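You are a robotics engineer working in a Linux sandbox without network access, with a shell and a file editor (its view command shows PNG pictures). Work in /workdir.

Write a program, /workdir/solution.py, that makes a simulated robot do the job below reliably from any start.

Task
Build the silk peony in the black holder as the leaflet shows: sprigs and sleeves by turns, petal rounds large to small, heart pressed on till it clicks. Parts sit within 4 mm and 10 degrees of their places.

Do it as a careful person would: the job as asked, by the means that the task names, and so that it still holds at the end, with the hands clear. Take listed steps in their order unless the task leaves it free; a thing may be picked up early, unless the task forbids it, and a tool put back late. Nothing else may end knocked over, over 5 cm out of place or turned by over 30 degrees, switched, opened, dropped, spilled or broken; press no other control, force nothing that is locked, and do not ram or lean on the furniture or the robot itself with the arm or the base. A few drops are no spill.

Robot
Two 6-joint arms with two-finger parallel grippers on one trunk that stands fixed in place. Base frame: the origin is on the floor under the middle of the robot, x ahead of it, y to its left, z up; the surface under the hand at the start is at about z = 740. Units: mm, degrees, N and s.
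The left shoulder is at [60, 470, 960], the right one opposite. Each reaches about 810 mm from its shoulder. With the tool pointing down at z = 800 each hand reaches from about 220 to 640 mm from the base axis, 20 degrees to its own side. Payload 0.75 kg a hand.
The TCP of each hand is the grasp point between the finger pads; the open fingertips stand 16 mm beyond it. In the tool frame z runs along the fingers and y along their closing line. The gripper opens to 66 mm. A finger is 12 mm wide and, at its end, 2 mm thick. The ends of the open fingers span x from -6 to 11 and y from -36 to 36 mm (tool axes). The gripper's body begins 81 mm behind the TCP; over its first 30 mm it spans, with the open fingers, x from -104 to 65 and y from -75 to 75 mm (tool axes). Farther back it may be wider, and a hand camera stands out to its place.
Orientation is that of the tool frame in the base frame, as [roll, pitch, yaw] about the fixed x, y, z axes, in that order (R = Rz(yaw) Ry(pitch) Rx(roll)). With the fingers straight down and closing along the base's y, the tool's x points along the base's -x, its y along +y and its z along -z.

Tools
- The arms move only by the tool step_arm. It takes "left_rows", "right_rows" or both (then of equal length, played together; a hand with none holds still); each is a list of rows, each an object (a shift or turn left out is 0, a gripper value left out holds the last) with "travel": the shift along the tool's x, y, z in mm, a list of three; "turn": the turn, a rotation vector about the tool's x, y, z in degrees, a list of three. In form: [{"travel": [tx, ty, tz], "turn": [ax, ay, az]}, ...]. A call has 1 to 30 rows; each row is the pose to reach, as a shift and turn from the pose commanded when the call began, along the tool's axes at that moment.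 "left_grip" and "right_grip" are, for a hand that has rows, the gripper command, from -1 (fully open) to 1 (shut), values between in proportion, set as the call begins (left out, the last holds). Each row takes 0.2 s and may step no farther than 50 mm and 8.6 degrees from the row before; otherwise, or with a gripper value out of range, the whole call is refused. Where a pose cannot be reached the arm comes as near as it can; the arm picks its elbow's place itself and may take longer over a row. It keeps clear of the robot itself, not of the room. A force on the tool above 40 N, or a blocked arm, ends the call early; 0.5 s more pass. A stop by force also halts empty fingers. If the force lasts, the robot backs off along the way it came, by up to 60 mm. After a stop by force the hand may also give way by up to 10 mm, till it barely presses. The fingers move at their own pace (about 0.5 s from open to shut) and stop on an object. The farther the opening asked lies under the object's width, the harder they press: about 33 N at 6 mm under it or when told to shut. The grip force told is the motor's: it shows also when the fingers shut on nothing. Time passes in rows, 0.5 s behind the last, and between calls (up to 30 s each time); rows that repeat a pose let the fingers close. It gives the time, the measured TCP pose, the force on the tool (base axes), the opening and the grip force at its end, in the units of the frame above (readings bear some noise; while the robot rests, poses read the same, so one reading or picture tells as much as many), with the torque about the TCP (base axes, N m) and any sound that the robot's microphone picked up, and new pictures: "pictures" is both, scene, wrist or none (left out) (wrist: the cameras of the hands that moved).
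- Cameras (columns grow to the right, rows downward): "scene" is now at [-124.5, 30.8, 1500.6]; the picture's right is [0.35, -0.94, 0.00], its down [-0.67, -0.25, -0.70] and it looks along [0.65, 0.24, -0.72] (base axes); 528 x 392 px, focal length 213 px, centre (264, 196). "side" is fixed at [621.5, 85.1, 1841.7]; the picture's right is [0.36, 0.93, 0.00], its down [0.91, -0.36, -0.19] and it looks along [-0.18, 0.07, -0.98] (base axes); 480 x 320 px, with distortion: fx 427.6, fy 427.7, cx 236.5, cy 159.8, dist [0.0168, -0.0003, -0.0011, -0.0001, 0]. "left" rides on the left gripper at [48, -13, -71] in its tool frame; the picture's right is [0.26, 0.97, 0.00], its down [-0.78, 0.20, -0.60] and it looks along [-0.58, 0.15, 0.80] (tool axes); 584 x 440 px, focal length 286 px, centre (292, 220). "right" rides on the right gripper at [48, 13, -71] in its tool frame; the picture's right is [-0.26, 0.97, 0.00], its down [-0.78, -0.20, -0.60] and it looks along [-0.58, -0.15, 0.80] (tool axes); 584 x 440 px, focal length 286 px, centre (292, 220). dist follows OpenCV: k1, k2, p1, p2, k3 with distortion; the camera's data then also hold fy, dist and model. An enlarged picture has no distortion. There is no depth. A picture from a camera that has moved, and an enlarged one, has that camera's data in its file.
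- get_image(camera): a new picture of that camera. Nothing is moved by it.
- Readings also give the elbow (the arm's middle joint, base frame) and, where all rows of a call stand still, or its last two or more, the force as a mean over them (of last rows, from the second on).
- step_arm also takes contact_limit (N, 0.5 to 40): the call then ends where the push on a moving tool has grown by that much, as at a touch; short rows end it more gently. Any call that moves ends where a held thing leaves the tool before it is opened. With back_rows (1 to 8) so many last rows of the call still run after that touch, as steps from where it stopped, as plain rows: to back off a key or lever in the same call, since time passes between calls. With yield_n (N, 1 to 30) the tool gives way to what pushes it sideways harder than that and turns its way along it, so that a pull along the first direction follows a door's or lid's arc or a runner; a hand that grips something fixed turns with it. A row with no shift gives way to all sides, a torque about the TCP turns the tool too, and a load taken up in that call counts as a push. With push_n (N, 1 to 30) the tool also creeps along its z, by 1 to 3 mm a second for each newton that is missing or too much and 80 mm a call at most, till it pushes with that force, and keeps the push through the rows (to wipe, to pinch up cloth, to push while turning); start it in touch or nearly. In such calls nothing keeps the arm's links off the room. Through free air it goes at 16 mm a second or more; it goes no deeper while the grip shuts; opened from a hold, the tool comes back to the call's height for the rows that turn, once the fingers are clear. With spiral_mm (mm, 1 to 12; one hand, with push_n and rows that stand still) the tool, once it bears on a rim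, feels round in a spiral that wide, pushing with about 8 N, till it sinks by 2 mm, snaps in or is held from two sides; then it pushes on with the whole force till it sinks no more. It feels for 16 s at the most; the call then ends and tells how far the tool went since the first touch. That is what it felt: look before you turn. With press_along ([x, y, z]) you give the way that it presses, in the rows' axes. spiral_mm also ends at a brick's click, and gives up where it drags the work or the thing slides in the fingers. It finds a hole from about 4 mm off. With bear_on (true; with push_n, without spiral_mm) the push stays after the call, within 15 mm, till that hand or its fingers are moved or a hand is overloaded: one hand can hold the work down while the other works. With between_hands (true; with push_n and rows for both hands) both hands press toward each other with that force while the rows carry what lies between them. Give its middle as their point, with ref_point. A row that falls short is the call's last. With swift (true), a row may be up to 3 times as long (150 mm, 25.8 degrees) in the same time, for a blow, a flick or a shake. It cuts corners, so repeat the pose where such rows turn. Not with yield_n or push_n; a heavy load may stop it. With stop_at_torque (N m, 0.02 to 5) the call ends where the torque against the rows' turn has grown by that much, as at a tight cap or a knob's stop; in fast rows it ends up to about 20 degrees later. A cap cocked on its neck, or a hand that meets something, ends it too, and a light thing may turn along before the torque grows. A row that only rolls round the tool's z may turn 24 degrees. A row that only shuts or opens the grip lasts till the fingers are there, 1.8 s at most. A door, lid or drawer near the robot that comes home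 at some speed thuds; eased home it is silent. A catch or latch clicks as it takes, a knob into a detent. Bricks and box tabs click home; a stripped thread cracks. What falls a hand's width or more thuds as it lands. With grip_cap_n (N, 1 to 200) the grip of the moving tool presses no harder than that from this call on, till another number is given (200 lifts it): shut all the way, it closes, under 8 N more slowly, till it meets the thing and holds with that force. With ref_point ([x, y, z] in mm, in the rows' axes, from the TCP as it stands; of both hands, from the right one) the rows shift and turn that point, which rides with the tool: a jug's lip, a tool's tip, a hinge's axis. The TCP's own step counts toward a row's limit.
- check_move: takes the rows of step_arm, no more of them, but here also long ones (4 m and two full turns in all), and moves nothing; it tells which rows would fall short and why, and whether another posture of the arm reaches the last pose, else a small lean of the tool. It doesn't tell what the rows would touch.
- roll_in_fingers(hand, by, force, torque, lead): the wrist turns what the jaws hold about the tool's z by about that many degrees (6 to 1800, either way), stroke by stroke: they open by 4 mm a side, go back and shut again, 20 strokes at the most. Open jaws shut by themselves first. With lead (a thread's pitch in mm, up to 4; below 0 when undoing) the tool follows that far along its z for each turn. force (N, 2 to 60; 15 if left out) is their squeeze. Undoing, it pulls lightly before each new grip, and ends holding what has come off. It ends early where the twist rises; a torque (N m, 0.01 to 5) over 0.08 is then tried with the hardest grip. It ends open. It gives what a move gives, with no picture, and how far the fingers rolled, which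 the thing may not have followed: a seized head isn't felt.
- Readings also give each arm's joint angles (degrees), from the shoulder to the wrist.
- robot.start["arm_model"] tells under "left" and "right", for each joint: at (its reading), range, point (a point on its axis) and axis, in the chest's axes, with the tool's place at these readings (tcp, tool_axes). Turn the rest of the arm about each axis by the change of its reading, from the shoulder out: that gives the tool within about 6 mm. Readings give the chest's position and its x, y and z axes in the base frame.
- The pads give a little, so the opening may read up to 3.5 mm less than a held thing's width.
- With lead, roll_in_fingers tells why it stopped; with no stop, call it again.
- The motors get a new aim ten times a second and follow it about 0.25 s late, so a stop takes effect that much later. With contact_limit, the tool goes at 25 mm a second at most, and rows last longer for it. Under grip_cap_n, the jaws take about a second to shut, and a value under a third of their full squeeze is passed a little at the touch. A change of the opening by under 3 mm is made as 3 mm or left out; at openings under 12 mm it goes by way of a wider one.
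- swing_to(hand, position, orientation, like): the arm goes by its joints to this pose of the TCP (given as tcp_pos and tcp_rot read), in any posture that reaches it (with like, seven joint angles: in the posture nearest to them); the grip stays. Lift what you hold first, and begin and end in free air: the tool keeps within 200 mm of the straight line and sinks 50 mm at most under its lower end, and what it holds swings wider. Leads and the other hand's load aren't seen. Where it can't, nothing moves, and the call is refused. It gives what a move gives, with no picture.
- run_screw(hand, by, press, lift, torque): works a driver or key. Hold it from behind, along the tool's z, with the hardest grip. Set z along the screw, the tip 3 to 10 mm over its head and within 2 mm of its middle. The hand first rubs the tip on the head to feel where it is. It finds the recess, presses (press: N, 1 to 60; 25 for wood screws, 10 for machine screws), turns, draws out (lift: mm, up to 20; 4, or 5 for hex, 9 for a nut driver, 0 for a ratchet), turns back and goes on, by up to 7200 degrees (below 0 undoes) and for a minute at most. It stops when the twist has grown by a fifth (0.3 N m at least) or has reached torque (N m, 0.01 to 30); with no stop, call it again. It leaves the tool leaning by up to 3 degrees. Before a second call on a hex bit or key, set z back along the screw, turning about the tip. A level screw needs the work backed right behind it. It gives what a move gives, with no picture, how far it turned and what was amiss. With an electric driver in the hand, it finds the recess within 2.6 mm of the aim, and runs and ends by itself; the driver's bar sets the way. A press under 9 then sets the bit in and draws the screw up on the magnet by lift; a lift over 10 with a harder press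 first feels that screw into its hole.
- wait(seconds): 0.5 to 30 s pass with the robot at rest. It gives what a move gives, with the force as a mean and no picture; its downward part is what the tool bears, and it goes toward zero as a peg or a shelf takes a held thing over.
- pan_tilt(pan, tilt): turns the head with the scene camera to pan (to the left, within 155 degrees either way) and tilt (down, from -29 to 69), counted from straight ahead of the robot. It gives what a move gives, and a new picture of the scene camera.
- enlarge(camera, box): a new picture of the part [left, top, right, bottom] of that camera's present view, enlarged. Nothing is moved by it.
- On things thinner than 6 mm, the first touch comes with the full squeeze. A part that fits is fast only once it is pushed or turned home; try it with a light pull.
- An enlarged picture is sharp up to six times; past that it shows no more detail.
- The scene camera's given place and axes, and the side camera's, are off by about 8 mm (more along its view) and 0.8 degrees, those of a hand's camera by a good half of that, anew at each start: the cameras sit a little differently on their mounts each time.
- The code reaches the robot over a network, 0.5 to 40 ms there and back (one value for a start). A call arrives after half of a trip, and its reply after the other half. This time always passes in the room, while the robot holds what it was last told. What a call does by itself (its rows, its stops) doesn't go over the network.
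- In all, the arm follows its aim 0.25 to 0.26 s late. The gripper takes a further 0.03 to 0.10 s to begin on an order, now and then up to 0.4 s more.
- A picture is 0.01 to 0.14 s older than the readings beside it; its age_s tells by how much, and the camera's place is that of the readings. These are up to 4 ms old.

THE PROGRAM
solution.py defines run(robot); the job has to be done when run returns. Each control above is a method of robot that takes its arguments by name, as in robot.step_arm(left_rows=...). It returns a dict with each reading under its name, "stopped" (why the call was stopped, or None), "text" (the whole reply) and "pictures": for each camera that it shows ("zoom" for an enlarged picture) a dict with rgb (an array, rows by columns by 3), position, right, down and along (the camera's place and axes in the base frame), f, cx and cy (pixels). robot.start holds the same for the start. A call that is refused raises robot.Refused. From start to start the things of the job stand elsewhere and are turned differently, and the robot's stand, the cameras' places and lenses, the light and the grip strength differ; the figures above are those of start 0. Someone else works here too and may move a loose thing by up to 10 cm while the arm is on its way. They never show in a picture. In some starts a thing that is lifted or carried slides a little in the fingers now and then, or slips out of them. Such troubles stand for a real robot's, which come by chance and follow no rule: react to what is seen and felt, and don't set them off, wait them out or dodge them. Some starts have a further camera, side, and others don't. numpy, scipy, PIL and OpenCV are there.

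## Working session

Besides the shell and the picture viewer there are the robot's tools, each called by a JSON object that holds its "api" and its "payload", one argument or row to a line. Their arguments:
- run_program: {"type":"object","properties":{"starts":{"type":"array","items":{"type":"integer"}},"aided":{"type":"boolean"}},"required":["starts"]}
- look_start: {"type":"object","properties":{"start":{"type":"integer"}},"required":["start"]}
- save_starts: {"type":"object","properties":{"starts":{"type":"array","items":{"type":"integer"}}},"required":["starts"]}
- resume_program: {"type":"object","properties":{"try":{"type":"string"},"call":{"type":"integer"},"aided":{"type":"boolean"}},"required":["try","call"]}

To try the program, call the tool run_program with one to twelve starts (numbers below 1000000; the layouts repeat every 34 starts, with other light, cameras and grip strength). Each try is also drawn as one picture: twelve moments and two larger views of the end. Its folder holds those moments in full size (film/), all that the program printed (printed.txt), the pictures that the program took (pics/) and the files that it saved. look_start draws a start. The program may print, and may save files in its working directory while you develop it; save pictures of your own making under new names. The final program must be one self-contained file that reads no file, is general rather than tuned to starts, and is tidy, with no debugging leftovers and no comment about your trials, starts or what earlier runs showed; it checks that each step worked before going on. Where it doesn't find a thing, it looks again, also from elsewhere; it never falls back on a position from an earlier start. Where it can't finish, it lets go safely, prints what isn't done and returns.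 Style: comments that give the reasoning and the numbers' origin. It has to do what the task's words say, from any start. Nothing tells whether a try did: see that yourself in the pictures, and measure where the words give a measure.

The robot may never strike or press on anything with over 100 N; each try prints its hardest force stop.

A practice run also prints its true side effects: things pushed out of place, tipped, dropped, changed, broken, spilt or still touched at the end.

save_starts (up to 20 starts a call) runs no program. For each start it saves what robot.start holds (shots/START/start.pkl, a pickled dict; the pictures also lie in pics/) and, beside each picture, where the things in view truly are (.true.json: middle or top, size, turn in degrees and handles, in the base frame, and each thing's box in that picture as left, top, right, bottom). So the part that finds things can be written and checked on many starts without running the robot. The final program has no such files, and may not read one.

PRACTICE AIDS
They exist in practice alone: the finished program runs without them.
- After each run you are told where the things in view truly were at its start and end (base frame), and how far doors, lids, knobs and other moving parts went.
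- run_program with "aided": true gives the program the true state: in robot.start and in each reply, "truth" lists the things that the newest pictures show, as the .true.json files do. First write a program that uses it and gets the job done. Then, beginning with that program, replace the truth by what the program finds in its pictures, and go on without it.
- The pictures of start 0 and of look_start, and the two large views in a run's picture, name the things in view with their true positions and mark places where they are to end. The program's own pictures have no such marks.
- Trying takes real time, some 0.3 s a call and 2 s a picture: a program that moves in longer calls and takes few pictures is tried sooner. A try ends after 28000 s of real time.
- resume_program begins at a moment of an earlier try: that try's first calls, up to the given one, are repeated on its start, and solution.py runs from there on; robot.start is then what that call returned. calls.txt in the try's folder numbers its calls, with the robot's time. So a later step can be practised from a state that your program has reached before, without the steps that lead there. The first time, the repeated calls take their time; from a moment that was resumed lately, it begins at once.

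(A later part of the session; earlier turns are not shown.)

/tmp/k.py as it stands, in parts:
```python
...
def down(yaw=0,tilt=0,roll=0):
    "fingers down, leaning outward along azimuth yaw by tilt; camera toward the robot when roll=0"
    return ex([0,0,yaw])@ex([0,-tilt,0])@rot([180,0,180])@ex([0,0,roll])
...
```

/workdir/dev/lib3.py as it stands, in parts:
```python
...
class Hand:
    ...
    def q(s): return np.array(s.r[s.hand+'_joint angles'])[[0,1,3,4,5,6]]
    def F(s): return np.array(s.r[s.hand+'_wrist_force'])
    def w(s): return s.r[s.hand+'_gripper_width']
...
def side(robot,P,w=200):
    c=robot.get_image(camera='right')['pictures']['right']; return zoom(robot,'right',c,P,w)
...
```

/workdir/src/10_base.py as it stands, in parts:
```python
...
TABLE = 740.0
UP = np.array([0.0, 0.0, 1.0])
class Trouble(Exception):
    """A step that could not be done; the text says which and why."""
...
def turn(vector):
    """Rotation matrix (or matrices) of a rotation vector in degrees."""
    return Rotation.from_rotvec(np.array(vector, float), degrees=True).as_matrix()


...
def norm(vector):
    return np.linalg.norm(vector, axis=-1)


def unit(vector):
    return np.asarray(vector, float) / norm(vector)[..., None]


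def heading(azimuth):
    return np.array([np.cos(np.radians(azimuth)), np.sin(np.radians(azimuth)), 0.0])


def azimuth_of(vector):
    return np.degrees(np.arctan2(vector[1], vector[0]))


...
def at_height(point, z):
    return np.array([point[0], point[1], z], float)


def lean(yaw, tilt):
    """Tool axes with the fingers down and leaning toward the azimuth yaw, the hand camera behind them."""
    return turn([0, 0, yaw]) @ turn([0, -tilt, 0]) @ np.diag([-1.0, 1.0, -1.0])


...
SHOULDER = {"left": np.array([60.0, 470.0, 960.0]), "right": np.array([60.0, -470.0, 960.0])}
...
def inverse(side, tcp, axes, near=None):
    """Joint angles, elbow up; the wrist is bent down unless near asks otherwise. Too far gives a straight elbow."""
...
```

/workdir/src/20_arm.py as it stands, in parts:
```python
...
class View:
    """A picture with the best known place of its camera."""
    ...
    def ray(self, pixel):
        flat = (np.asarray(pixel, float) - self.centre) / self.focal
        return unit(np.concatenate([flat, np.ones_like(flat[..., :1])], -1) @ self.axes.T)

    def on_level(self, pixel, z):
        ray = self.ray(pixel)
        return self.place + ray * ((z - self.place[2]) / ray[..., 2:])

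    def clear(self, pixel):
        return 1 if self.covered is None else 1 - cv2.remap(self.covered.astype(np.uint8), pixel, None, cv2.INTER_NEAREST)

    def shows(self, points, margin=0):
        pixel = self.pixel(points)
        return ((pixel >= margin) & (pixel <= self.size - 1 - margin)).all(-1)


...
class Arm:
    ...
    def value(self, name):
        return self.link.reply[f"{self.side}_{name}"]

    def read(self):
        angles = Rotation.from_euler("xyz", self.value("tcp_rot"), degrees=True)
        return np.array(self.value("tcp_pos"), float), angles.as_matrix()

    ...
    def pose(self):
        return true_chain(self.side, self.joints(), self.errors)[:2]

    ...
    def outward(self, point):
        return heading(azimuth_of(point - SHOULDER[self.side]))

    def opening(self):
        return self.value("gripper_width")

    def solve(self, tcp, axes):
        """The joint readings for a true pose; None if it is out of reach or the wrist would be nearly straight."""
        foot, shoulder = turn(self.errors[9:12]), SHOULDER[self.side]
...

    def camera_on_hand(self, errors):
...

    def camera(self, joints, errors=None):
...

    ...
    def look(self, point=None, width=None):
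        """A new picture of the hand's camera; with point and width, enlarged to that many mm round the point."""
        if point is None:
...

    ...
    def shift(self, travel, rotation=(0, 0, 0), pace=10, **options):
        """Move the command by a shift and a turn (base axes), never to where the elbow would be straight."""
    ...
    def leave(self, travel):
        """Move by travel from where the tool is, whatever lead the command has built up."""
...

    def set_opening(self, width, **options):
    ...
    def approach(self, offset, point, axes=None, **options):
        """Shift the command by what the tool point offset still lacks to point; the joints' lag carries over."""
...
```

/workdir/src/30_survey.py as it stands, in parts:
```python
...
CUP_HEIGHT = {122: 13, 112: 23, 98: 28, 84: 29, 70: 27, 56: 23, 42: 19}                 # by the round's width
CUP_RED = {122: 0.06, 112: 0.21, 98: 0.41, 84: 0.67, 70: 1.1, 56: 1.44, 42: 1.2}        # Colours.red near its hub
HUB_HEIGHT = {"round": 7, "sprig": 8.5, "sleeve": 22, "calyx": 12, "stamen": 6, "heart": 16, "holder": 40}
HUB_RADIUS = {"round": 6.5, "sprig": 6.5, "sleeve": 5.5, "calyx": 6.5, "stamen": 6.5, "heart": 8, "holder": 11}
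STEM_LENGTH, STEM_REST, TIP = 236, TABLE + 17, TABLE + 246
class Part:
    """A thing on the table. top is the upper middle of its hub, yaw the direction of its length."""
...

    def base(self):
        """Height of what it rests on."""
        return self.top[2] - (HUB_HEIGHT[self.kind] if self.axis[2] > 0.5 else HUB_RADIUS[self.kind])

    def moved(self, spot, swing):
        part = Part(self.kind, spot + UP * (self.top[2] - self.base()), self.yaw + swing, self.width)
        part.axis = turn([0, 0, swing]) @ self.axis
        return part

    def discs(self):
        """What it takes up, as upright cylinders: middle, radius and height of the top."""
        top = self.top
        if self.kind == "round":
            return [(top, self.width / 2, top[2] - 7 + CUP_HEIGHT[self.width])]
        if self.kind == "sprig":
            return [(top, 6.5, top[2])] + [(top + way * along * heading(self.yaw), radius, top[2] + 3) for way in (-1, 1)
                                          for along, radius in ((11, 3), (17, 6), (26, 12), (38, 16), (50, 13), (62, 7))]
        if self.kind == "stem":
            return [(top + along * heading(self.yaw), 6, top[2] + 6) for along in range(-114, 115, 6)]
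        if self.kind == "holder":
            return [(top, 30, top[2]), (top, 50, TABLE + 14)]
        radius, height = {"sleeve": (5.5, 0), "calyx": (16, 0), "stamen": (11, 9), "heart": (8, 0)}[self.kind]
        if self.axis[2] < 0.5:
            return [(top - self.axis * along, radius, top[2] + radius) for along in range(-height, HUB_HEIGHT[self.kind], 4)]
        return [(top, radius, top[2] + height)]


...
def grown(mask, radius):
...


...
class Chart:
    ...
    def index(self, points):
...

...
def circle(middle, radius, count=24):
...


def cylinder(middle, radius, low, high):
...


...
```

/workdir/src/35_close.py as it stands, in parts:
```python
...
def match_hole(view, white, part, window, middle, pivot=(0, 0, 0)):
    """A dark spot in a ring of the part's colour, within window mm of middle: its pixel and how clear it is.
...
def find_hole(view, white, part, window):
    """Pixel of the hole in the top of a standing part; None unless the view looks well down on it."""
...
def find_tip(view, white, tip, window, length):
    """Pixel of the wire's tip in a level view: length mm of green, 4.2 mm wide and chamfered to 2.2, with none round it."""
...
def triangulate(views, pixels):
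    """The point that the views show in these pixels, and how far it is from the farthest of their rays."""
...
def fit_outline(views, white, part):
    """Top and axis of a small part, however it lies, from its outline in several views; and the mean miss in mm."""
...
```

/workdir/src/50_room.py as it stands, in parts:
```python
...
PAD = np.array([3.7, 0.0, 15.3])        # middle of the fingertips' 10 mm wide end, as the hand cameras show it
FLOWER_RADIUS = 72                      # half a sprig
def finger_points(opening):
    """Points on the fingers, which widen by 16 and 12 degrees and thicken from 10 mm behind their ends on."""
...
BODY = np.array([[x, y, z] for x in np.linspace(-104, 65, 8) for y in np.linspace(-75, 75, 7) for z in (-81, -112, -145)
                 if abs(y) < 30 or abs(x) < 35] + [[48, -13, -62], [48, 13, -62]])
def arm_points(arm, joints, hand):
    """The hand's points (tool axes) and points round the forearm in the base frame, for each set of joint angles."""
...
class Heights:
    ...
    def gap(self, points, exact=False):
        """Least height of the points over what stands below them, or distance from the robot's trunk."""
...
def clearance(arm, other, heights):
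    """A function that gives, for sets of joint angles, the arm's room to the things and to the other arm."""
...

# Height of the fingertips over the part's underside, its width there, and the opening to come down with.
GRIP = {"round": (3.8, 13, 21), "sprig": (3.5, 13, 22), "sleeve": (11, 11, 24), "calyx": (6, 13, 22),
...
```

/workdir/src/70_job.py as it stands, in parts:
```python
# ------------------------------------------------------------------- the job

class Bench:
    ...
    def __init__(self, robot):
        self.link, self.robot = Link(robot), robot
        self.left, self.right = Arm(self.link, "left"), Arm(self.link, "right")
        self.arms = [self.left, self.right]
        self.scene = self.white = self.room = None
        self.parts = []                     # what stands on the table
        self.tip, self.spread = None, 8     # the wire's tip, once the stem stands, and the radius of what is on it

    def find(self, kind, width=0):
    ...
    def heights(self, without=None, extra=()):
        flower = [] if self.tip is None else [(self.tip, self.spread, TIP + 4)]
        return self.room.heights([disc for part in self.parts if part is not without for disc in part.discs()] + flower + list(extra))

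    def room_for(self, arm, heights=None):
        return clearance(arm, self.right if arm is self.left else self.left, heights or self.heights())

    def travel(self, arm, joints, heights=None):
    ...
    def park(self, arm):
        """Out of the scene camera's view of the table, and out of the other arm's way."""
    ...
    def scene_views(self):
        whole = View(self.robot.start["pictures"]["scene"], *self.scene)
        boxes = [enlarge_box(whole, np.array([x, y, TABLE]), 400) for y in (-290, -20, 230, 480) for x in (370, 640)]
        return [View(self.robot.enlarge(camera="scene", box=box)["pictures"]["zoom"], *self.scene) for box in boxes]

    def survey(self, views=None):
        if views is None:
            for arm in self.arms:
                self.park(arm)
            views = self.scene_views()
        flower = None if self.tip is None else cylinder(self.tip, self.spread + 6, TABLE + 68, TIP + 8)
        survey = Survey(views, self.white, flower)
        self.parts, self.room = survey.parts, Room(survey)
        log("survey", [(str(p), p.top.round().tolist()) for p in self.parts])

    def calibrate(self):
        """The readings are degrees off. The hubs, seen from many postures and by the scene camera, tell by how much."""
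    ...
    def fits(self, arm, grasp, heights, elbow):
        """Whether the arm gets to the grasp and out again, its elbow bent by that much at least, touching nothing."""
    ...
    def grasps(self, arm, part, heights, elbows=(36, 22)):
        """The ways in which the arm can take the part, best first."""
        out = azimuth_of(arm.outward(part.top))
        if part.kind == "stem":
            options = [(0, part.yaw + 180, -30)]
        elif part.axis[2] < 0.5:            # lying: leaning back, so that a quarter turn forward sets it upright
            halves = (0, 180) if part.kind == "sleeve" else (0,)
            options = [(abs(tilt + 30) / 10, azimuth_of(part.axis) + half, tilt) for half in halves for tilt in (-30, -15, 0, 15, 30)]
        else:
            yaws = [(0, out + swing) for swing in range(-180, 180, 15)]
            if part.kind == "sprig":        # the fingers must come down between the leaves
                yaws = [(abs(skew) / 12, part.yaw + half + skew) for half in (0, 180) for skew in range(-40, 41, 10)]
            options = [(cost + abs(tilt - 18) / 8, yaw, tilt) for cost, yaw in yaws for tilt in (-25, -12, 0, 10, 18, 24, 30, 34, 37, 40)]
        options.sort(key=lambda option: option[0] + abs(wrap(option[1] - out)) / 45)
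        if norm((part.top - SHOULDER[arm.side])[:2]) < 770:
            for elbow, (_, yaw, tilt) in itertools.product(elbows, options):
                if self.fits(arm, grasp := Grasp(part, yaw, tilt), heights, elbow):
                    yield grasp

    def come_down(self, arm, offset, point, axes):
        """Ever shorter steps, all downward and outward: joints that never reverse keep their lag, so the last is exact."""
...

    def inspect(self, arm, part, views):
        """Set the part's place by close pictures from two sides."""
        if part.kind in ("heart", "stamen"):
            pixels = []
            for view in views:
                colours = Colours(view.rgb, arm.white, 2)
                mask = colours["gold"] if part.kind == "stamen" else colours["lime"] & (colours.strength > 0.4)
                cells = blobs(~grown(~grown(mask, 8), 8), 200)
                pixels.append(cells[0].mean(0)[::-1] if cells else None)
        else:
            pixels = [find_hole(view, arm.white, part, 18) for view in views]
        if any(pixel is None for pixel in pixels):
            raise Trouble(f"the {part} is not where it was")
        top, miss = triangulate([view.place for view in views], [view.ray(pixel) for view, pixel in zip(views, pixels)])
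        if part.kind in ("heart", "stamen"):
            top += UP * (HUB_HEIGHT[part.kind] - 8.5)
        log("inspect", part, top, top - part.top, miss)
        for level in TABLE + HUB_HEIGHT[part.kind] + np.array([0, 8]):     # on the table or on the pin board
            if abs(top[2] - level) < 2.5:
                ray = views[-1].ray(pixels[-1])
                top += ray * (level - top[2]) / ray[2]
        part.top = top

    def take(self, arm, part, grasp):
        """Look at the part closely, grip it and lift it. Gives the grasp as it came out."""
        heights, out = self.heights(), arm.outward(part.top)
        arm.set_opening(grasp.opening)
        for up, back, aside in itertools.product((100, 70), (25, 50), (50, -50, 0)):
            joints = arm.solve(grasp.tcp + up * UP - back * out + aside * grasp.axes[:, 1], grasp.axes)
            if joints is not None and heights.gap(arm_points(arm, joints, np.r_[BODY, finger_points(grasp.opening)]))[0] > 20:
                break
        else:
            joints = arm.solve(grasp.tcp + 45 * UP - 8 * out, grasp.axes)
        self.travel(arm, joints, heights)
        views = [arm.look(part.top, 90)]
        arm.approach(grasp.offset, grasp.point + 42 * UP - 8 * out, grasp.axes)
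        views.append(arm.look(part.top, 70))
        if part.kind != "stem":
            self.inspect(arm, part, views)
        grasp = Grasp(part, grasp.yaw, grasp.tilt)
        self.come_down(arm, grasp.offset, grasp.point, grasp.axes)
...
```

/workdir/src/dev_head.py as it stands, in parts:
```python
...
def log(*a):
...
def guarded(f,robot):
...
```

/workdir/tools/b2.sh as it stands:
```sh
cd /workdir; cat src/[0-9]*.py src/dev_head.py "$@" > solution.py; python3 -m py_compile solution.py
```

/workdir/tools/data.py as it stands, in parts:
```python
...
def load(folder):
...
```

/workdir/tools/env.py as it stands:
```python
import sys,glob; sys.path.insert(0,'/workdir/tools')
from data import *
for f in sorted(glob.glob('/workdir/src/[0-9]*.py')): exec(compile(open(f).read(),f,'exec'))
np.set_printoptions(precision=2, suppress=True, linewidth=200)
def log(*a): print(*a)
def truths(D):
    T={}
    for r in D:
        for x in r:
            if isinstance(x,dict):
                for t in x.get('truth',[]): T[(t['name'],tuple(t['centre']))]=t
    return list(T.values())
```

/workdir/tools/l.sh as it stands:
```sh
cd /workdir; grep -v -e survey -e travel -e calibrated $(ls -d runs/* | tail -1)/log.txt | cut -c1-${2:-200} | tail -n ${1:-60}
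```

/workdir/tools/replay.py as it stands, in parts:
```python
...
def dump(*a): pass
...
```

```bash
cd /workdir && python3 - <<'E'
s=open('src/50_room.py').read()
a=s.index('# Height of the fingertips over')
s=s[:a]+'''# Height of the fingertips over the part's underside, its width there, the opening to come down with, and the squeeze.
# The calyx's sepals leave only the top of its hub free. The stamen ring is held by its filaments.
GRIP = {"round": (3.8, 13, 21, 200), "sprig": (3.5, 13, 22, 200), "sleeve": (11, 11, 24, 200), "calyx": (8.5, 13, 18, 200),
        "stamen": (8, 21, 33, 10), "heart": (11, 16, 27, 200), "stem": (52, 11, 36, 200)}
OUTSIDE = {42: (11, 40, 54, 10), 56: (14, 54, 66, 10)}      # the two smallest cups leave no room for fingers round their hubs


class Grasp:
    """The fingers close level, leaning by tilt toward yaw; their point offset (tool axes) comes to point."""

    def __init__(self, part, yaw, tilt):
        self.yaw, self.tilt, self.axes = yaw, tilt, lean(yaw, tilt)
        self.height, self.width, self.opening, self.force = OUTSIDE.get(part.width, GRIP[part.kind])
        axis, self.point = part.axis, part.top - part.axis * (HUB_HEIGHT.get(part.kind, 0) - self.height)
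        if part.kind == "stem":         # on the thick foot, leaving 52 mm of it free for the 30 mm deep bore
            axis = -heading(part.yaw)
            self.point, self.offset = part.top - (STEM_LENGTH / 2 - self.height) * axis, PAD - [0, 0, 7]
        elif part.lying():              # the fingertips reach past its axis
            self.offset = PAD - [0, 0, 2]
            if part.kind == "sleeve" and axis @ self.axes[:, 2] > 0:
                axis = -axis
        else:                           # the lower corner of a leaning fingertip stays close to that height
            drop = 0.7 if part.kind == "calyx" else 1.8
            self.offset = PAD + [np.sign(tilt) * np.clip(5.2 - drop / max(abs(np.sin(np.radians(tilt))), 0.1), 0, 3), 0, 0]
        self.tcp = self.point - self.axes @ self.offset
        self.up = unit(self.axes.T @ axis * [1, 0, 1])      # the part's axis and the middle of its underside, in tool axes
        self.foot = self.offset - self.up * self.height

    def upright(self, yaw):
        """Tool axes that hold the part upright."""
        return lean(yaw, np.degrees(np.arctan2(-self.up[0], -self.up[2])))


'''
open('src/50_room.py','w').write(s)

s=open('src/30_survey.py').read()
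s=s.replace('''    def base(self):
        """Height of what it rests on."""
        return self.top[2] - (HUB_HEIGHT[self.kind] if self.axis[2] > 0.5 else HUB_RADIUS[self.kind])

    def moved(self, spot, swing):
        part = Part(self.kind, spot + UP * (self.top[2] - self.base()), self.yaw + swing, self.width)
        part.axis = turn([0, 0, swing]) @ self.axis
        return part
''','''    def lying(self):
        return self.axis[2] < 0.7

    def moved(self, spot, swing):
        """The same part on a spot of the table, turned by swing; lying as it lay, or else upright."""
        part = Part(self.kind, spot + UP * HUB_HEIGHT[self.kind], self.yaw + swing, self.width)
        if self.lying():
            part.axis = turn([0, 0, swing]) @ self.axis
            part.top = spot + UP * HUB_RADIUS[self.kind] + part.axis * HUB_HEIGHT[self.kind]
        return part
''').replace("        if self.axis[2] < 0.5:\n","        if self.lying():\n").replace('"stamen": 6, "heart": 16','"stamen": 7, "heart": 16').replace('"stamen": 6.5, "heart": 8, "holder": 11}','"stamen": 6.5, "heart": 6}')
open('src/30_survey.py','w').write(s)

s=open('src/70_job.py').read()
s=s.replace('# ------------------------------------------------------------------- the job','# ----------------------------------------------------------------- the table')
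s=s.replace('''        self.tip, self.spread = None, 8     # the wire's tip, once the stem stands, and the radius of what is on it
''','''        self.tip, self.flower = None, []    # the wire's tip, and radius and top of the stem and of each part on it
        self.held = None                    # arm, part and grasp
''')
s=s.replace('''        flower = [] if self.tip is None else [(self.tip, self.spread, TIP + 4)]
        return self.room.heights([disc for part in self.parts if part is not without for disc in part.discs()] + flower + list(extra))
''','''        flower = [(self.tip, radius, top) for radius, top in self.flower + list(extra)]
        return self.room.heights([disc for part in self.parts if part is not without for disc in part.discs()] + flower)
''')
s=s.replace('''        flower = None if self.tip is None else cylinder(self.tip, self.spread + 6, TABLE + 68, TIP + 8)
''','''        flower = cylinder(self.tip, max(self.flower)[0] + 6, TABLE + 68, TIP + 8) if self.flower else None
''')
s=s.replace("        elif part.axis[2] < 0.5:            # lying: leaning","        elif part.lying():                  # leaning")
a=s.index('    def inspect(')
s=s[:a]+'''    def inspect(self, arm, part, views):
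        """Set the part's place, and how a small one lies, by close pictures from two sides."""
        top, axis, miss = None, UP, np.inf
        if part.kind in PROFILE:
            top, axis, miss = fit_outline(views, arm.white, part)
            log("outline", part, top, axis, miss)
        if miss > 0.45 and not part.lying():        # no outline of its own, or one that merges with a neighbour's
            pixels = [find_hole(view, arm.white, part, 18) for view in views]
            if all(pixel is not None for pixel in pixels):
                (top, miss), axis = triangulate(views, pixels), UP
        if miss > 1:
            raise Trouble(f"the {part} is not where it was")
        log("inspect", part, top, top - part.top, miss)
        # The depth is the least sure. Upright, it stands on the table or on the 8 mm pin board.
        axis = UP if axis[2] > 0.99 else axis
        for level in TABLE + HUB_HEIGHT[part.kind] + np.array([0, 8]):
            if axis is UP and abs(top[2] - level) < 3.5:
                top = views[-1].on_level(views[-1].pixel(top), level)
        part.top, part.axis = top, axis

    def take(self, arm, part, grasp):
        """Look at the part closely, grip it and lift it. False if it lies otherwise than the grasp was meant for."""
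        self.park(self.other(arm))
        heights, out = self.heights(), arm.outward(part.top)
        arm.set_opening(grasp.opening)
        for up, back, aside in itertools.product((100, 70), (25, 50), (50, -50, 0)):
            joints = arm.solve(grasp.tcp + up * UP - back * out + aside * grasp.axes[:, 1], grasp.axes)
            if joints is not None and heights.gap(arm_points(arm, joints, np.r_[BODY, finger_points(grasp.opening)]))[0] > 20:
                break
        else:
            joints = arm.solve(grasp.tcp + 45 * UP - 8 * out, grasp.axes)
        self.travel(arm, joints, heights)
        views = [arm.look(part.top, 90)]
        arm.approach(grasp.offset, grasp.point + 42 * UP - 8 * out, grasp.axes)
        views.append(arm.look(part.top, 70))
        if part.kind != "stem":
            axis = part.axis
            self.inspect(arm, part, views)
            if abs(axis @ part.axis) < 0.7:
                return False
        grasp = Grasp(part, grasp.yaw, grasp.tilt)
        self.come_down(arm, grasp.offset, grasp.point, grasp.axes)
        arm.set_opening(0, grip_cap_n=grasp.force)
        # The fingers have centred it; along their other axes it sits where it stood.
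        tcp, axes = arm.pose()
        grasp.up = unit(axes.T @ grasp.axes @ grasp.up * [1, 0, 1])
        grasp.foot = axes.T @ (grasp.tcp + grasp.axes @ grasp.foot - tcp) * [1, 0, 1]
        log("gripped", part, arm.opening(), grasp.yaw, grasp.tilt, grasp.up, grasp.foot)
        if not -4 < arm.opening() - grasp.width < 2:
            raise Trouble(f"the {part} was not gripped")
        self.parts.remove(part)
        self.held = arm, part, grasp
        arm.load = (np.concatenate([circle(at_height(middle, z), radius, 12) for middle, radius, top in part.discs()[::2]
                                    for z in (top, grasp.point[2] - 4)]) - tcp) @ axes
        if not arm.leave(75 * UP - 12 * out) or not self.holds():
            raise Trouble(f"the {part} did not stay in the fingers")
        return True

    def holds(self):
        return self.held is not None and self.held[0].opening() > self.held[2].width - 5

    def let_go(self, away):
        arm, _, grasp = self.held
        arm.set_opening(grasp.opening)
        self.held, arm.load = None, arm.load[:0]
        arm.leave(away)

    def free_place(self, arm, part, grasp, heights, wanted):
        """The part as it would stand on the nearest bare spot that is wanted, and the yaw of the hand that puts it there."""
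        chart = self.room.chart
        bare = self.room.table & ~grown(~self.room.table, 28) & (heights.exact == TABLE)   # the table's edge shows 25 mm too near
        room = cv2.distanceTransform(bare.astype(np.uint8), cv2.DIST_L2, 5)
        spots = chart.points[::14, ::14].reshape(-1, 3) * [1, 1, 0] + TABLE * UP
        reach = np.array([norm((spots - SHOULDER[side])[:, :2]) for side in (arm.side, "left")])
        cost = norm(spots - part.top) + 2 * np.maximum(0, reach - 560).sum(0) + 6 * np.maximum(0, 45 - room[chart.index(spots)])
        usable = (reach < 680).all(0) & (room[chart.index(spots)] > max(22, part.width / 2 + 9))
        swings = sorted(range(-180, 180, 15), key=abs)
        for spot in spots[usable][np.argsort(cost[usable])][:300]:
            for swing in swings:
                moved = part.moved(spot, swing)
                if (all(room[chart.index(middle)] > radius + 9 for middle, radius, _ in moved.discs())
                        and self.fits(arm, Grasp(moved, grasp.yaw + swing, grasp.tilt), heights, 32)):
                    if wanted(moved):
                        return moved, grasp.yaw + swing
                    if part.kind != "sprig" and not part.lying():       # the same from all sides
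                        break
        return None

    def put(self, moved, yaw):
        """Set the held part down in that place."""
        arm, _, grasp = self.held
        goal, out = Grasp(moved, yaw, grasp.tilt), arm.outward(moved.top)
        axes = goal.axes if moved.lying() else grasp.upright(yaw)
        point = goal.tcp + goal.axes @ goal.foot
        self.travel(arm, arm.solve(point + 45 * UP - 8 * out - axes @ grasp.foot, axes))
        self.come_down(arm, grasp.foot, point, axes)
        self.parts.append(moved)
        self.let_go(75 * UP - 12 * out)

    def relocate(self, part, wanted):
        """Bring the part to a free place that is wanted, with the nearer hand that can. False if neither can."""
        heights = self.heights(part)
        for arm in sorted(self.arms, key=lambda arm: norm(SHOULDER[arm.side] - part.top)):
            grasp = next(self.grasps(arm, part, heights), None)
            place = grasp and self.free_place(arm, part, grasp, self.heights(), wanted)
            if place:
                log("relocate", part, arm.side, place[0].top, place[1])
                if self.take(arm, part, grasp):
                    self.put(*place)
                return True
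        return False


'''
s=s.replace('''    def room_for(self, arm, heights=None):
        return clearance(arm, self.right if arm is self.left else self.left, heights or self.heights())
''','''    def other(self, arm):
        return self.right if arm is self.left else self.left

    def room_for(self, arm, heights=None):
        return clearance(arm, self.other(arm), heights or self.heights())
''')
open('src/70_job.py','w').write(s)
E
cat > src/80_flower.py <<'E'
# ---------------------------------------------------------------- the flower

# The leaflet's steps, as kind and width.
STEPS = ([("stem", 0)] + [("sprig", 0), ("sleeve", 0)] * 3 + [("calyx", 0)] + [("round", width) for width in CUP_HEIGHT]
         + [("stamen", 0), ("heart", 0)])
COLLAR = TABLE + 76         # where the stem's thick foot ends; the first sprig rests on it
HOVER = 50                  # this far above the tip, a camera level with the tip sees into a hub from 14 degrees below


class Florist(Bench):
    """The left hand threads, since the holder stands on its side; the right hand's camera guides it."""

    def __init__(self, robot):
        super().__init__(robot)
        self.ring = None                # top of the holder's bore
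        self.seat = COLLAR              # where the next part will rest
        self.leaves = None              # direction of the last sprig's leaves

    def depth(self, part, grasp):
        """How far the part's underside is led below the tip: near to its seat, but the wire stays 25 mm off the gripper."""
        if part.kind == "heart":
            return TIP - self.seat
        if grasp.width > 20:            # fingers outside the part must stay above the petals' rims
            return TIP - max(top for _, top in self.flower[1:]) + grasp.height - 3.5
        return min(TIP - self.seat - 4, 70)

    def threading_axes(self, part, grasp, strict=True):
        """Tool axes in which the left hand can lead the part down the wire; if strict, each sprig 60 degrees on from the last."""
        out = azimuth_of(self.left.outward(self.tip))
        yaws = out + np.array(sorted(range(-180, 180, 15), key=abs))
        if part.kind == "sprig" and strict:
            leaves = out - 60 if self.leaves is None else self.leaves + 60
            yaws = grasp.yaw + leaves - part.yaw + np.array([0, 180])
        for yaw in yaws:
            axes = grasp.upright(yaw)
            ends = [self.left.solve(self.tip + height * UP - axes @ grasp.foot, axes) for height in (HOVER + 15, 0, -70)]
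            if all(joints is not None and joints[2] > 30 and joints[4] > 22 and abs(joints[3]) < 75 for joints in ends):
                return axes
        return None

    def threading_grasp(self, part, strict=True):
        grasps = self.grasps(self.left, part, self.heights(part))
        return next((grasp for grasp in grasps if part.kind == "stem" or self.threading_axes(part, grasp, strict) is not None), None)

    def fetch(self, kind, width):
        """Get such a part into the left hand, clearing it and bringing it within reach as needed."""
        for _ in range(8):
            if not self.find(kind, width):
                raise Trouble(f"no {Part(kind, UP, width=width)} is in sight")
            part = min(self.find(kind, width), key=lambda part: norm(part.top - SHOULDER["left"]))
            gaps = {other: min(norm((other.top - middle)[:2]) - radius for middle, radius, _ in part.discs())
                    for other in self.parts if other is not part and other.kind in ("sleeve", "calyx", "stamen", "heart")}
            nearest = sorted((other for other in gaps if gaps[other] < 40), key=gaps.get)
            if kind == "sprig" and nearest and gaps[nearest[0]] < 9 and self.relocate(nearest[0], self.threading_grasp):
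                continue                # it may have stood on a leaf
            if grasp := self.threading_grasp(part):
                if self.take(self.left, part, grasp):
                    return
            elif not self.relocate(part, self.threading_grasp):
                if grasp := self.threading_grasp(part, strict=False):
                    if self.take(self.left, part, grasp):
                        return
                elif not any(self.relocate(other, self.threading_grasp) for other in nearest):
                    break
        raise Trouble(f"the {part} cannot be reached")

    def plant(self):
        """Stand the stem in the holder, thick foot down."""
        arm, _, grasp = self.held
        if not self.find("holder"):
            raise Trouble("the holder is not in sight")
        ring = self.find("holder")[0].top
        yaw = azimuth_of(arm.outward(ring)) - 30        # straight outward, the wrist would be stretched out
        axes = grasp.upright(yaw)
        arm.shift(50 * UP)
        self.travel(arm, arm.solve(ring + 60 * UP - axes @ grasp.foot, axes))
        arm.approach(grasp.foot, ring + 45 * UP, axes)
        arm.look(ring, 100)
        self.come_down(arm, grasp.foot, ring + 2 * UP, axes)
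        for depth in (2, 6, 12, 18, 24):
            miss = arm.approach(grasp.foot, ring - depth * UP, pace=3)
            log("in", depth, miss)
        self.let_go(30 * UP - 70 * heading(yaw))
        self.ring, self.tip, self.flower = ring, at_height(ring, TIP), [(8, TIP + 4)]

    def watch_poses(self):
        """Two postures of the right arm, up to 80 degrees apart, whose camera has tip and hub in clear view from the side."""
        arm, room_at, found = self.right, self.room_for(self.right), {}
        rise = -12 if max(top for _, top in self.flower[1:] + [(0, 0)]) < TIP - 20 else 0       # over the petals' rims
        needed = cylinder(self.tip, 14, TIP - 10, TIP + HOVER + 8)
        for azimuth in range(10, 130, 5):
            for distance, tilt, swing in itertools.product((205, 230, 260, 300), (78, 66), (0, -12, 12, -22, 22)):
                axes = lean(azimuth + swing, tilt)
                eye = self.tip + rise * UP - distance * heading(azimuth)
                joints = arm.solve(eye - axes @ arm.camera_on_hand(arm.errors)[0], axes)
                if joints is not None and joints[4] > 20:
                    view = View(self.robot.start["pictures"]["right"], *arm.camera(joints))
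                    view.covered = arm.covered
                    if view.shows(needed).all() and view.clear(view.pixel(needed)[None].astype(np.float32)).all() and room_at(joints)[0] > 30:
                        found[azimuth] = joints, distance
                        break
        pairs = [(a, b) for a, b in itertools.combinations(found, 2) if b - a >= 35]
        if not pairs:
            raise Trouble("the right hand finds no place to watch the wire from")
        pair = min(pairs, key=lambda pair: abs(pair[1] - pair[0] - 80) + sum(found[a][1] for a in pair) / 4)
        log("watch", [(a, found[a][1]) for a in pair])
        return sorted((found[a][0] for a in pair), key=lambda joints: norm(joints - arm.joints()))

    def sight(self):
        """Where the left hand has to bring its grasp's foot, for the hole to meet the tip.

        Tip and hole are in the same pictures, so the watching camera's own errors cancel."""
        _, part, grasp = self.held
        arm, views, tips, holes = self.right, [], [], []
        arm.set_opening(66)
        bare = np.clip(TIP - max(top for _, top in self.flower[1:] + [(0, 0)]) - 1, 2.5, 6)
        for joints in self.watch_poses():
            self.travel(arm, joints)
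            views.append(arm.look(self.tip + HOVER / 2 * UP, 105))
            tips.append(find_tip(views[-1], arm.white, self.tip, 12, bare))
            holes.append(match_hole(views[-1], arm.white, part, 26, self.left.point(grasp.foot))[0])
            dump("foot", self.left.point(grasp.foot), self.tip, str(part))
        if any(pixel is None for pixel in tips):
            raise Trouble("the wire's tip is not in sight")
        if any(pixel is None for pixel in holes):
            raise Trouble(f"the hole of the {part} is not in sight")
        tip, tip_miss = triangulate(views, tips)
        for view, pixel in zip(views, tips):
            view.place = tip - view.ray(pixel) * norm(tip - view.place)
        hole, miss = triangulate(views, holes)
        log("sight", part, "tip", tip - self.tip, round(tip_miss, 2), "hole", hole - self.left.point(grasp.foot), round(miss, 2))
        if miss > 1 or tip_miss > 3:
            raise Trouble("the two views of the wire disagree")
        self.tip = at_height(tip, TIP)
        return self.left.point(grasp.foot) + tip - hole

    def sink(self, aim, by, axes=None):
        """Lower the command by so much and steer the foot over aim. Gives what the foot then lacks to aim."""
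        arm, _, grasp = self.held
        arm.approach(grasp.foot, at_height(aim, arm.point(grasp.foot)[2] - max(by, 0)), axes, pace=4)
        return aim - arm.point(grasp.foot)

    def enter(self, aim, axes):
        """Bring the hole down over the tip. False if the hub came to rest on the tip instead."""
        arm, _, grasp = self.held
        lack = aim - arm.point(grasp.foot)
        for height in (34, 22, 14, 9, 6, 4):
            lack = self.sink(aim, -lack[2] - height, axes if height > 10 else None)
        # The 2.2 mm tip finds the 5 mm hole from 1.4 mm off; half of that is kept for the error of sight.
        for count in range(14):
            if norm(lack[:2]) < 0.45 and lack[2] > -3:
                break
            lack = self.sink(aim, min(-lack[2] - 1.5, 0.8))
        log("above", count, lack)
        start = lack[2]
        for step in range(1, 5):
            lack = self.sink(aim, 2.5)
            log("enter", lack)
            if lack[2] > 4:
                return True
            if lack[2] - start < 2.5 * step - 4:
                break
        return False

    def thread(self):
        """Lead the held part onto the wire and down it, and let go."""
        arm, part, grasp = self.held
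        axes = self.threading_axes(part, grasp)
        axes = self.threading_axes(part, grasp, strict=False) if axes is None else axes
        if axes is None:
            raise Trouble(f"the {part} cannot be held over the wire")
        self.travel(arm, arm.solve(self.tip + (HOVER + 14) * UP - axes @ grasp.foot, axes))
        for height in (HOVER + 5, HOVER):
            arm.approach(grasp.foot, self.tip + height * UP, axes)
        aim = self.sight()
        if not self.enter(aim, axes):
            arm.leave(HOVER * UP)
            raise Trouble(f"the {part} did not go onto the wire")
        depth, slope = self.depth(part, grasp), (self.ring - self.tip) / (TIP - self.ring[2])
        self.right.look(self.tip, 105)
        if part.kind == "heart":
            self.press(aim)
        else:
            while (left := depth - (aim - arm.point(grasp.foot))[2]) > 2:
                before = arm.point(grasp.foot)[2]
                lack = self.sink(aim + slope * (depth - left), min(left, 12))
                if before - arm.point(grasp.foot)[2] < min(left, 12) - 5:
                    break
            log("led", depth, aim - arm.point(grasp.foot))
        if part.kind == "sprig":
            self.leaves = part.yaw + azimuth_of(axes[:, 1]) - azimuth_of(grasp.axes[:, 1])
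        radius = FLOWER_RADIUS if part.kind == "sprig" else part.discs()[0][1]
        self.seat += HUB_HEIGHT[part.kind]
        self.flower.append((radius, self.seat + part.discs()[-1][2] - part.top[2]))
        self.let_go((TIP + 40 - arm.point(PAD)[2]) * UP)
        self.right.look(at_height(self.tip, self.seat), 200)
        arm.look(at_height(self.tip, self.seat), 120)

    def press(self, aim):
        arm, _, grasp = self.held
        for step in range(14):
            lack = self.sink(aim, 2)
            log("press", lack, arm.value("wrist_force"), arm.command[0][2] - arm.read()[0][2])
            if "click" in self.link.reply["text"]:
                break
        self.right.look(self.tip, 70)
        arm.leave(UP * 0)

    def recover(self):
        """Get the hands clear and see anew how things stand."""
        for arm in self.arms:
            if not (self.holds() and arm is self.held[0]):
                arm.load = arm.load[:0]
                if arm.opening() < 15:
                    arm.set_opening(22)
            if arm.point(PAD)[2] < TABLE + 60:
                arm.leave(75 * UP)
        if not self.holds():
            self.held = None
        self.survey()

    def step(self, kind, width):
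        for attempt in range(6):
            try:
                if attempt:
                    self.recover()
                if not self.held:
                    self.fetch(kind, width)
                return self.plant() if kind == "stem" else self.thread()
            except Trouble as trouble:
                log("TROUBLE", trouble)
                last = trouble
        raise last


E
cat > dev/f1.py <<'E'
def main(robot):
    B=Florist(robot)
    B.calibrate()
    for kind,width in STEPS: B.step(kind,width)
    for arm in B.arms: B.park(arm)
    log('DONE')
def run(robot): guarded(main,robot)
E
sh tools/b2.sh dev/f1.py
```

```text
(no output)
```

{"api": "run_program", "payload": {
  "starts": [5]
}}

```text
start 5: the program ran to its end; ended at 455 s after 336 calls; force stops 0; side effects: none; picture: runs/032_start5/film.png
truly, at the start (base frame, mm): stem holder middle [493.0, 100.0, 760.0], turned 69.0 degrees; flower stem middle [302.0, 209.0, 757.0], turned 179.0 degrees; leaf sprig middle [394.0, -190.0, 746.0], turned -90.0 degrees; stem sleeve middle [325.0, 62.0, 751.0], turned 164.0 degrees; leaf sprig middle [450.0, -192.0, 746.0], turned -94.0 degrees; stem sleeve middle [284.0, -46.0, 751.0], turned -44.0 degrees; leaf sprig middle [594.0, -199.0, 746.0], turned -70.0 degrees; stem sleeve middle [274.0, -251.0, 751.0], turned -12.0 degrees; calyx middle [419.0, -311.0, 746.0], turned -42.0 degrees; petal round middle [713.0, 428.0, 747.0], turned 82.0 degrees; petal round middle [428.0, 322.0, 751.0], turned -49.0 degrees; petal round middle [446.0, 511.0, 754.0], turned 47.0 degrees; petal round middle [590.0, 253.0, 754.0], turned -70.0 degrees; petal round middle [577.0, -48.0, 753.0], turned -75.0 degrees; petal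 round middle [399.0, -36.0, 752.0], turned -4.0 degrees; petal round middle [471.0, -62.0, 750.0], turned 115.0 degrees
truly, at the end (base frame, mm): stem holder middle [493.0, 100.0, 760.0], turned 69.0 degrees; flower stem middle [493.0, 100.0, 868.0], turned -81.0 degrees; leaf sprig middle [493.0, 100.0, 818.0], turned -99.0 degrees; stem sleeve middle [493.0, 100.0, 832.0], turned 177.0 degrees; leaf sprig middle [379.0, 44.0, 746.0], turned -111.0 degrees; stem sleeve middle [284.0, -46.0, 751.0], turned -44.0 degrees; leaf sprig middle [594.0, -199.0, 746.0], turned -70.0 degrees; stem sleeve middle [274.0, -251.0, 751.0], turned -12.0 degrees; calyx middle [419.0, -311.0, 746.0], turned -42.0 degrees; petal round middle [713.0, 428.0, 747.0], turned 82.0 degrees; petal round middle [428.0, 322.0, 751.0], turned -49.0 degrees; petal round middle [446.0, 511.0, 754.0], turned 47.0 degrees; petal round middle [590.0, 253.0, 754.0], turned -70.0 degrees; petal round middle [577.0, -48.0, 753.0], turned -75.0 degrees; petal round middle [399.0, -36.0, 752.0], turned -4.0 degrees; petal round middle [471.0, -62.0, 750.0], turned 115.0 degrees
```

```bash
cd /workdir && sh tools/l.sh 100 150 | grep -v -e '^  *[-0-9]'
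```

```text
83 136s down [-0.54  0.29  1.1 ] [-0.4  -0.37  0.1 ]
84 137s gripped stem 9.6 268.53071428687656 -30 [-0.87 -0.   -0.49] [49.51 -0.   32.49]
97 154s down [-0.45  0.53  0.78] [ 0.4   0.68 -0.34]
98 154s in 2 [-1.28  0.83 -2.69]
99 156s in 6 [-1.74  1.17 -2.92]
100 157s in 12 [-0.96  0.6   0.63]
101 158s in 18 [-0.4   0.27 -0.01]
102 159s in 24 [-0.28 -0.14 -0.02]
104 162s relocate sprig right [372.   52.  748.5] 73.0
110 175s inspect sprig [ 386.95 -194.51  747.88] [ 0.34  0.34 -0.7 ] 0.1635810545545818
119 183s down [-0.12 -0.59  0.44] [ 1.18 -0.99 -0.  ]
120 184s gripped sprig 13.8 88.0 18 [-0.33 -0.   -0.94] [ 4.95 -0.   17.99]
131 197s down [-1.25 -0.24  0.01] [ 1.   -0.43 -0.13]
139 212s inspect sprig [372.4   51.8  749.18] [ 0.4  -0.2   0.68] 0.09438591622303703
148 220s down [-0.66  1.78 -0.34] [-0.73 -0.27  0.65]
149 221s gripped sprig 13.1 273.0 24 [-0.42  0.   -0.91] [ 6.68  0.   17.62]
154 228s watch [(25, 205), (105, 205)]
158 241s sight sprig tip [0.96 0.58 0.76] 0.94 hole [ 1.08 -0.67  0.13] 0.84
171 252s above 7 [ 0.12  0.06 -0.37]
172 253s enter [ 0.19 -0.05  2.13]
173 254s enter [ 0.05 -0.24  4.53]
177 258s led 70 [-0.19  0.19 32.62]
178 259s HEARD ['heard: thud']
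187 273s outline sleeve [320.64  58.44 761.94] [-0.01  0.02  1.  ] 0.09023755918575534
187 273s inspect sleeve [320.64  58.44 761.94] [-0.22 -0.    0.21] 0.09023755918575534
194 280s down [-0.53 -0.39  0.43] [ 0.31  0.08 -0.29]
195 281s gripped sleeve 9.9 -57.63176842627271 18 [-0.3   0.   -0.95] [ 7.11 -0.   24.99]
200 288s watch [(25, 205), (105, 205)]
204 299s sight sleeve tip [ 0.21 -0.13  1.35] 0.82 hole [ 2.04 -0.28  0.36] 0.86
216 310s above 6 [-0.24 -0.28 -2.33]
217 310s enter [-0.58 -0.16  0.36]
218 311s enter [ 0.3  -0.76  5.79]
227 321s led 70 [ 0.72 -0.57 70.86]
231 324s relocate sprig right [372.   38.  748.5] 69.0
237 335s inspect sprig [ 443.76 -197.27  748.04] [ 0.35  0.22 -0.38] 0.017243178092630596
246 344s down [-1.26 -0.06  0.58] [0.46 0.1  0.37]
247 345s gripped sprig 13.8 84.0 18 [-0.32 -0.   -0.95] [ 4.7   0.   18.06]
253 356s down [-2.36 -3.24 -3.58] [ 1.1  -0.69 -0.5 ]
261 372s TROUBLE the sprig is not where it was
276 389s TROUBLE the sprig is not where it was
291 405s TROUBLE the sprig is not where it was
306 422s TROUBLE the sprig is not where it was
321 438s TROUBLE the sprig is not where it was
336 455s TROUBLE the sprig is not where it was
336 455s Traceback (most recent call last):
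  File "solution.py", line 1409, in guarded
    try: f(Rec(robot))
         ~^^^^^^^^^^^^
  File "solution.py", line 1414, in main
    for kind,width in STEPS: B.step(kind,width)
                             ~~~~~~^^^^^^^^^^^^
  File "solution.py", line 1382, in step
    raise last
  File "solution.py", line 1377, in step
    self.fetch(kind, width)
    ~~~~~~~~~~^^^^^^^^^^^^^
  File "solution.py", line 1206, in fetch
    if self.take(self.left, part, grasp):
       ~~~~~~~~~^^^^^^^^^^^^^^^^^^^^^^^^
  File "solution.py", line 1074, in take
    self.inspect(arm, part, views)
    ~~~~~~~~~~~~^^^^^^^^^^^^^^^^^^
  File "solution.py", line 1048, in inspect
    raise Trouble(f"the {part} is not where it was")
<run_path>.Trouble: the sprig is not where it was
```

```bash
cd /workdir && python3 tools/pics.py 032_start5 5 0.6 any 88-92,155-183,201-230,235-237,258-261,275-276 1.3
```

```text
15
```

View /workdir/view/a.png

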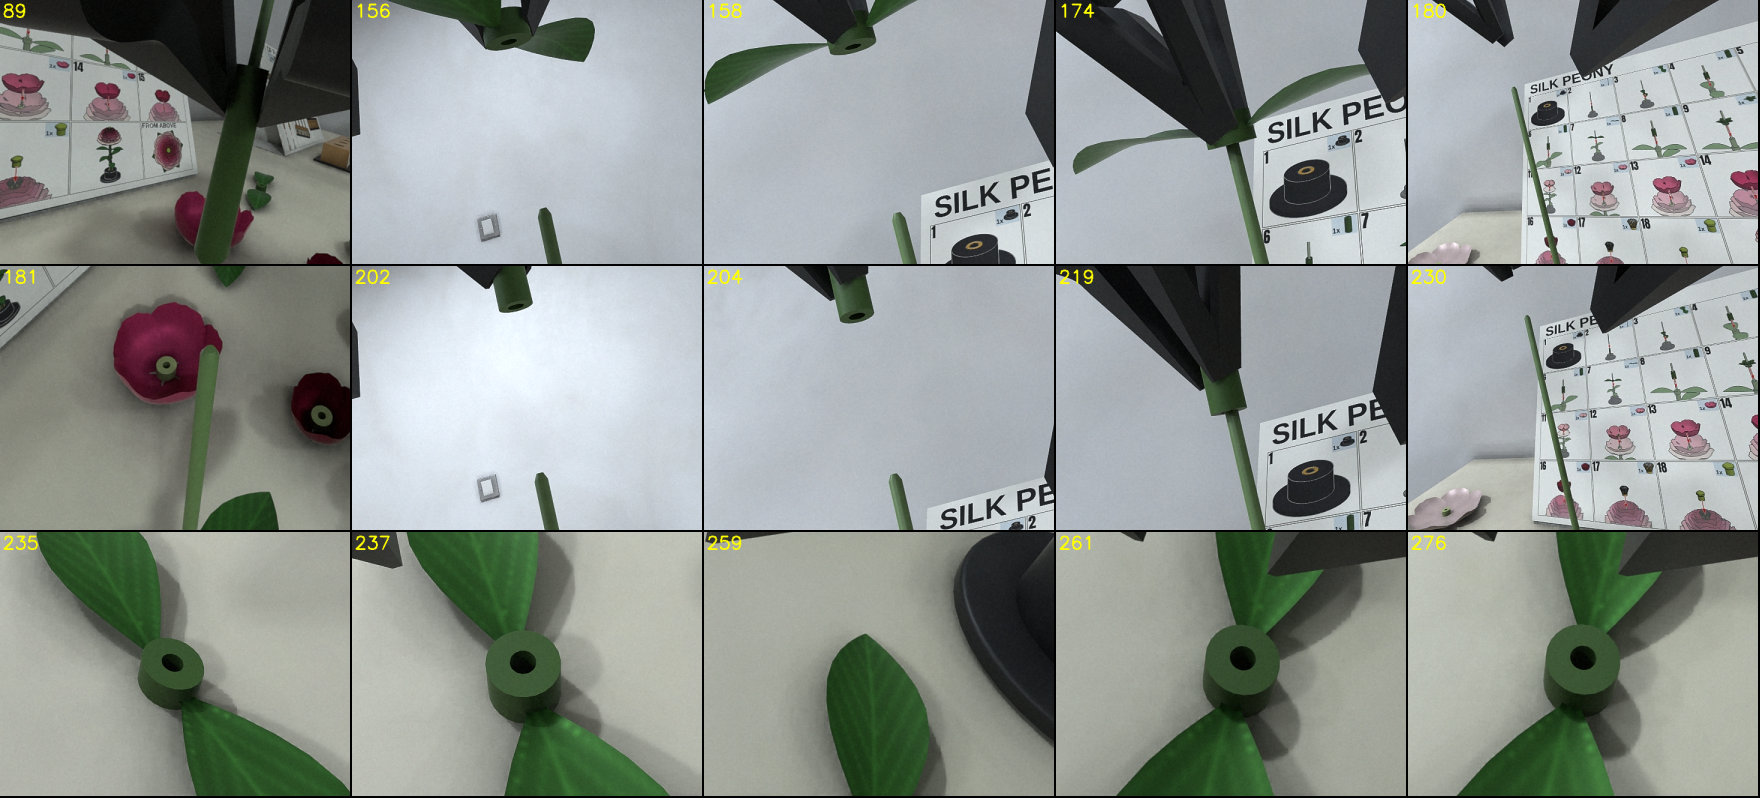

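```bash
cd /workdir && cat > tools/steps.py <<'E'
exec(open('/workdir/tools/env.py').read())
run,side,a,b=sys.argv[1],sys.argv[2],int(sys.argv[3]),int(sys.argv[4])
last=None
for r in load(run):
    if r[0]=='step_arm' and a-1<=r[1]<=b:
        R=r[3]; p=np.array(R[side+'_tcp_pos']); ax=Rotation.from_euler('xyz',R[side+'_tcp_rot'],degrees=True).as_matrix(); q=inverse(side,p,ax); pad=p+ax@PAD
        if last is not None: print(r[1],'pad',pad,'d',pad-last[0],'dq',q-last[1],'F',np.array(R[side+'_wrist_force']),'w',R[side+'_gripper_width'],R['stopped'] or '')
        else: print('q',q)
        last=pad,q
E
python3 tools/steps.py 032_start5 left 160 179 | cut -c1-170;  python3 tools/steps.py 032_start5 right 249 254 | cut -c1-170
```

```text
q [ 34.41  33.07  49.16  16.35  81.83 -46.51]
160 pad [ 494.03  102.38 1009.75] d [-1.12  0.16 -9.61] dq [ 0.05 -0.16  2.04  0.06 -1.39 -0.03] F [ 18.3 -12.2   6.1] w 13.1 
161 pad [ 493.02  102.16 1000.57] d [-1.01 -0.22 -9.18] dq [-0.04 -0.81  3.28  0.48 -2.73 -1.65] F [ 18.1 -12.2   4.2] w 13.1 
162 pad [493.5  101.72 998.88] d [ 0.48 -0.44 -1.69] dq [ 0.03 -0.18  0.68  0.   -0.82 -0.21] F [ 16.7 -11.3   5.2] w 13.1 
163 pad [492.76 102.04 990.28] d [-0.73  0.32 -8.6 ] dq [ 0.01 -0.13  1.83  0.14 -1.46 -0.6 ] F [ 17.2 -12.6   3.6] w 13.1 
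164 pad [492.76 101.94 990.38] d [ 0.  -0.1  0.1] dq [ 0.01  0.02 -0.05 -0.    0.03  0.02] F [ 3.5 -1.8 -2.7] w 13.1 
165 pad [492.76 101.94 990.58] d [0.  0.  0.2] dq [ 0.    0.   -0.04 -0.    0.04  0.01] F [ 6.9 -4.9 -1.5] w 13.1 
166 pad [493.26 101.91 990.88] d [ 0.5  -0.03  0.3 ] dq [-0.07  0.08 -0.16  0.12  0.07 -0.16] F [ 1.9 -2.  -1.7] w 13.1 
167 pad [493.36 101.81 991.18] d [ 0.1 -0.1  0.3] dq [ 0.    0.04 -0.12 -0.01  0.08  0.03] F [-1.   1.  -3.2] w 13.1 
168 pad [493.29 101.62 991.58] d [-0.07 -0.2   0.4 ] dq [ 0.05 -0.06  0.02 -0.08 -0.06  0.08] F [ 0.9  0.5 -1.8] w 13.1 
169 pad [493.95 101.17 991.79] d [ 0.66 -0.45  0.21] dq [-0.   -0.06  0.12  0.03 -0.34 -0.02] F [10.1 -6.3  3. ] w 13.1 
170 pad [494.08 101.05 991.89] d [ 0.13 -0.12  0.1 ] dq [-0.01 -0.06  0.11  0.04 -0.16 -0.12] F [10.6 -7.4  2.9] w 13.1 
171 pad [493.09 101.62 987.38] d [-0.99  0.57 -4.51] dq [ 0.02  0.06  0.68 -0.01 -0.32 -0.1 ] F [16.  -9.3  3.5] w 13.1 
172 pad [492.99 101.72 984.88] d [-0.1  0.1 -2.5] dq [ 0.01 -0.07  0.59  0.01 -0.53 -0.05] F [ 15.5 -10.1   3.8] w 13.1 
173 pad [493.1  101.89 982.48] d [ 0.1   0.17 -2.4 ] dq [-0.05 -0.06  0.59  0.14 -0.55 -0.23] F [ 15.5 -10.6   3.9] w 13.1 
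175 pad [492.72 101.57 971.59] d [ -0.37  -0.32 -10.9 ] dq [ 0.04 -0.06  2.21  0.23 -2.18 -0.73] F [14.7 -9.4  3.7] w 13.1 
176 pad [491.92 102.07 960.09] d [ -0.8   0.5 -11.5] dq [ 0.   -0.05  2.28  0.24 -2.13 -0.71] F [13.9 -8.6  3. ] w 13.1 
177 pad [492.96 101.28 954.41] d [ 1.04 -0.79 -5.68] dq [ 0.01 -0.05  1.29  0.2  -1.76 -0.59] F [ 9.5 -6.3  3.6] w 13.1 
178 pad [492.64 101.37 954.51] d [-0.33  0.1   0.1 ] dq [-0.02 -0.01  0.    0.07  0.09 -0.04] F [-5.7  3.6 -2.5] w 22.1 
179 pad [ 491.93  100.33 1016.51] d [-0.7  -1.04 62.  ] dq [ -0.     0.22 -12.2   -0.73  11.67   3.68] F [-8.6  5.5 -6.6] w 22.1 
q [ 30.12  26.94 101.79  20.31  40.34 -71.05]
249 pad [366.06  48.67 796.86] d [-75.8  244.67  -9.97] dq [ 28.72  18.05 -30.56 -17.36   1.12  55.82] F [ -7.9 -12.6   1.9] w 13.8 
250 pad [366.84  47.35 771.61] d [  0.78  -1.32 -25.25] dq [-0.22  2.98 -0.75  0.47 -1.12 -0.23] F [ -9.1 -14.2   3.1] w 13.8 
251 pad [369.7   52.31 764.73] d [ 2.86  4.96 -6.88] dq [-0.16  1.61 -1.61  0.81 -0.39 -0.84] F [ -9.3 -14.2   4.2] w 13.8 
252 pad [372.91  54.79 760.07] d [ 3.21  2.48 -4.66] dq [ 0.    0.69 -0.09 -0.5  -1.61  0.69] F [-3.5 -6.9  4.1] w 13.8 
253 pad [371.99  57.54 756.5 ] d [-0.93  2.75 -3.57] dq [ 0.23  0.43  0.09  0.   -1.14  0.22] F [3.2 3.9 4.2] w 13.8 
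254 pad [371.44  56.28 753.48] d [-0.54 -1.26 -3.02] dq [ 0.17  0.27 -0.02 -0.88  0.13  0.72] F [-4.1 -7.8  3.2] w 21.8 
```

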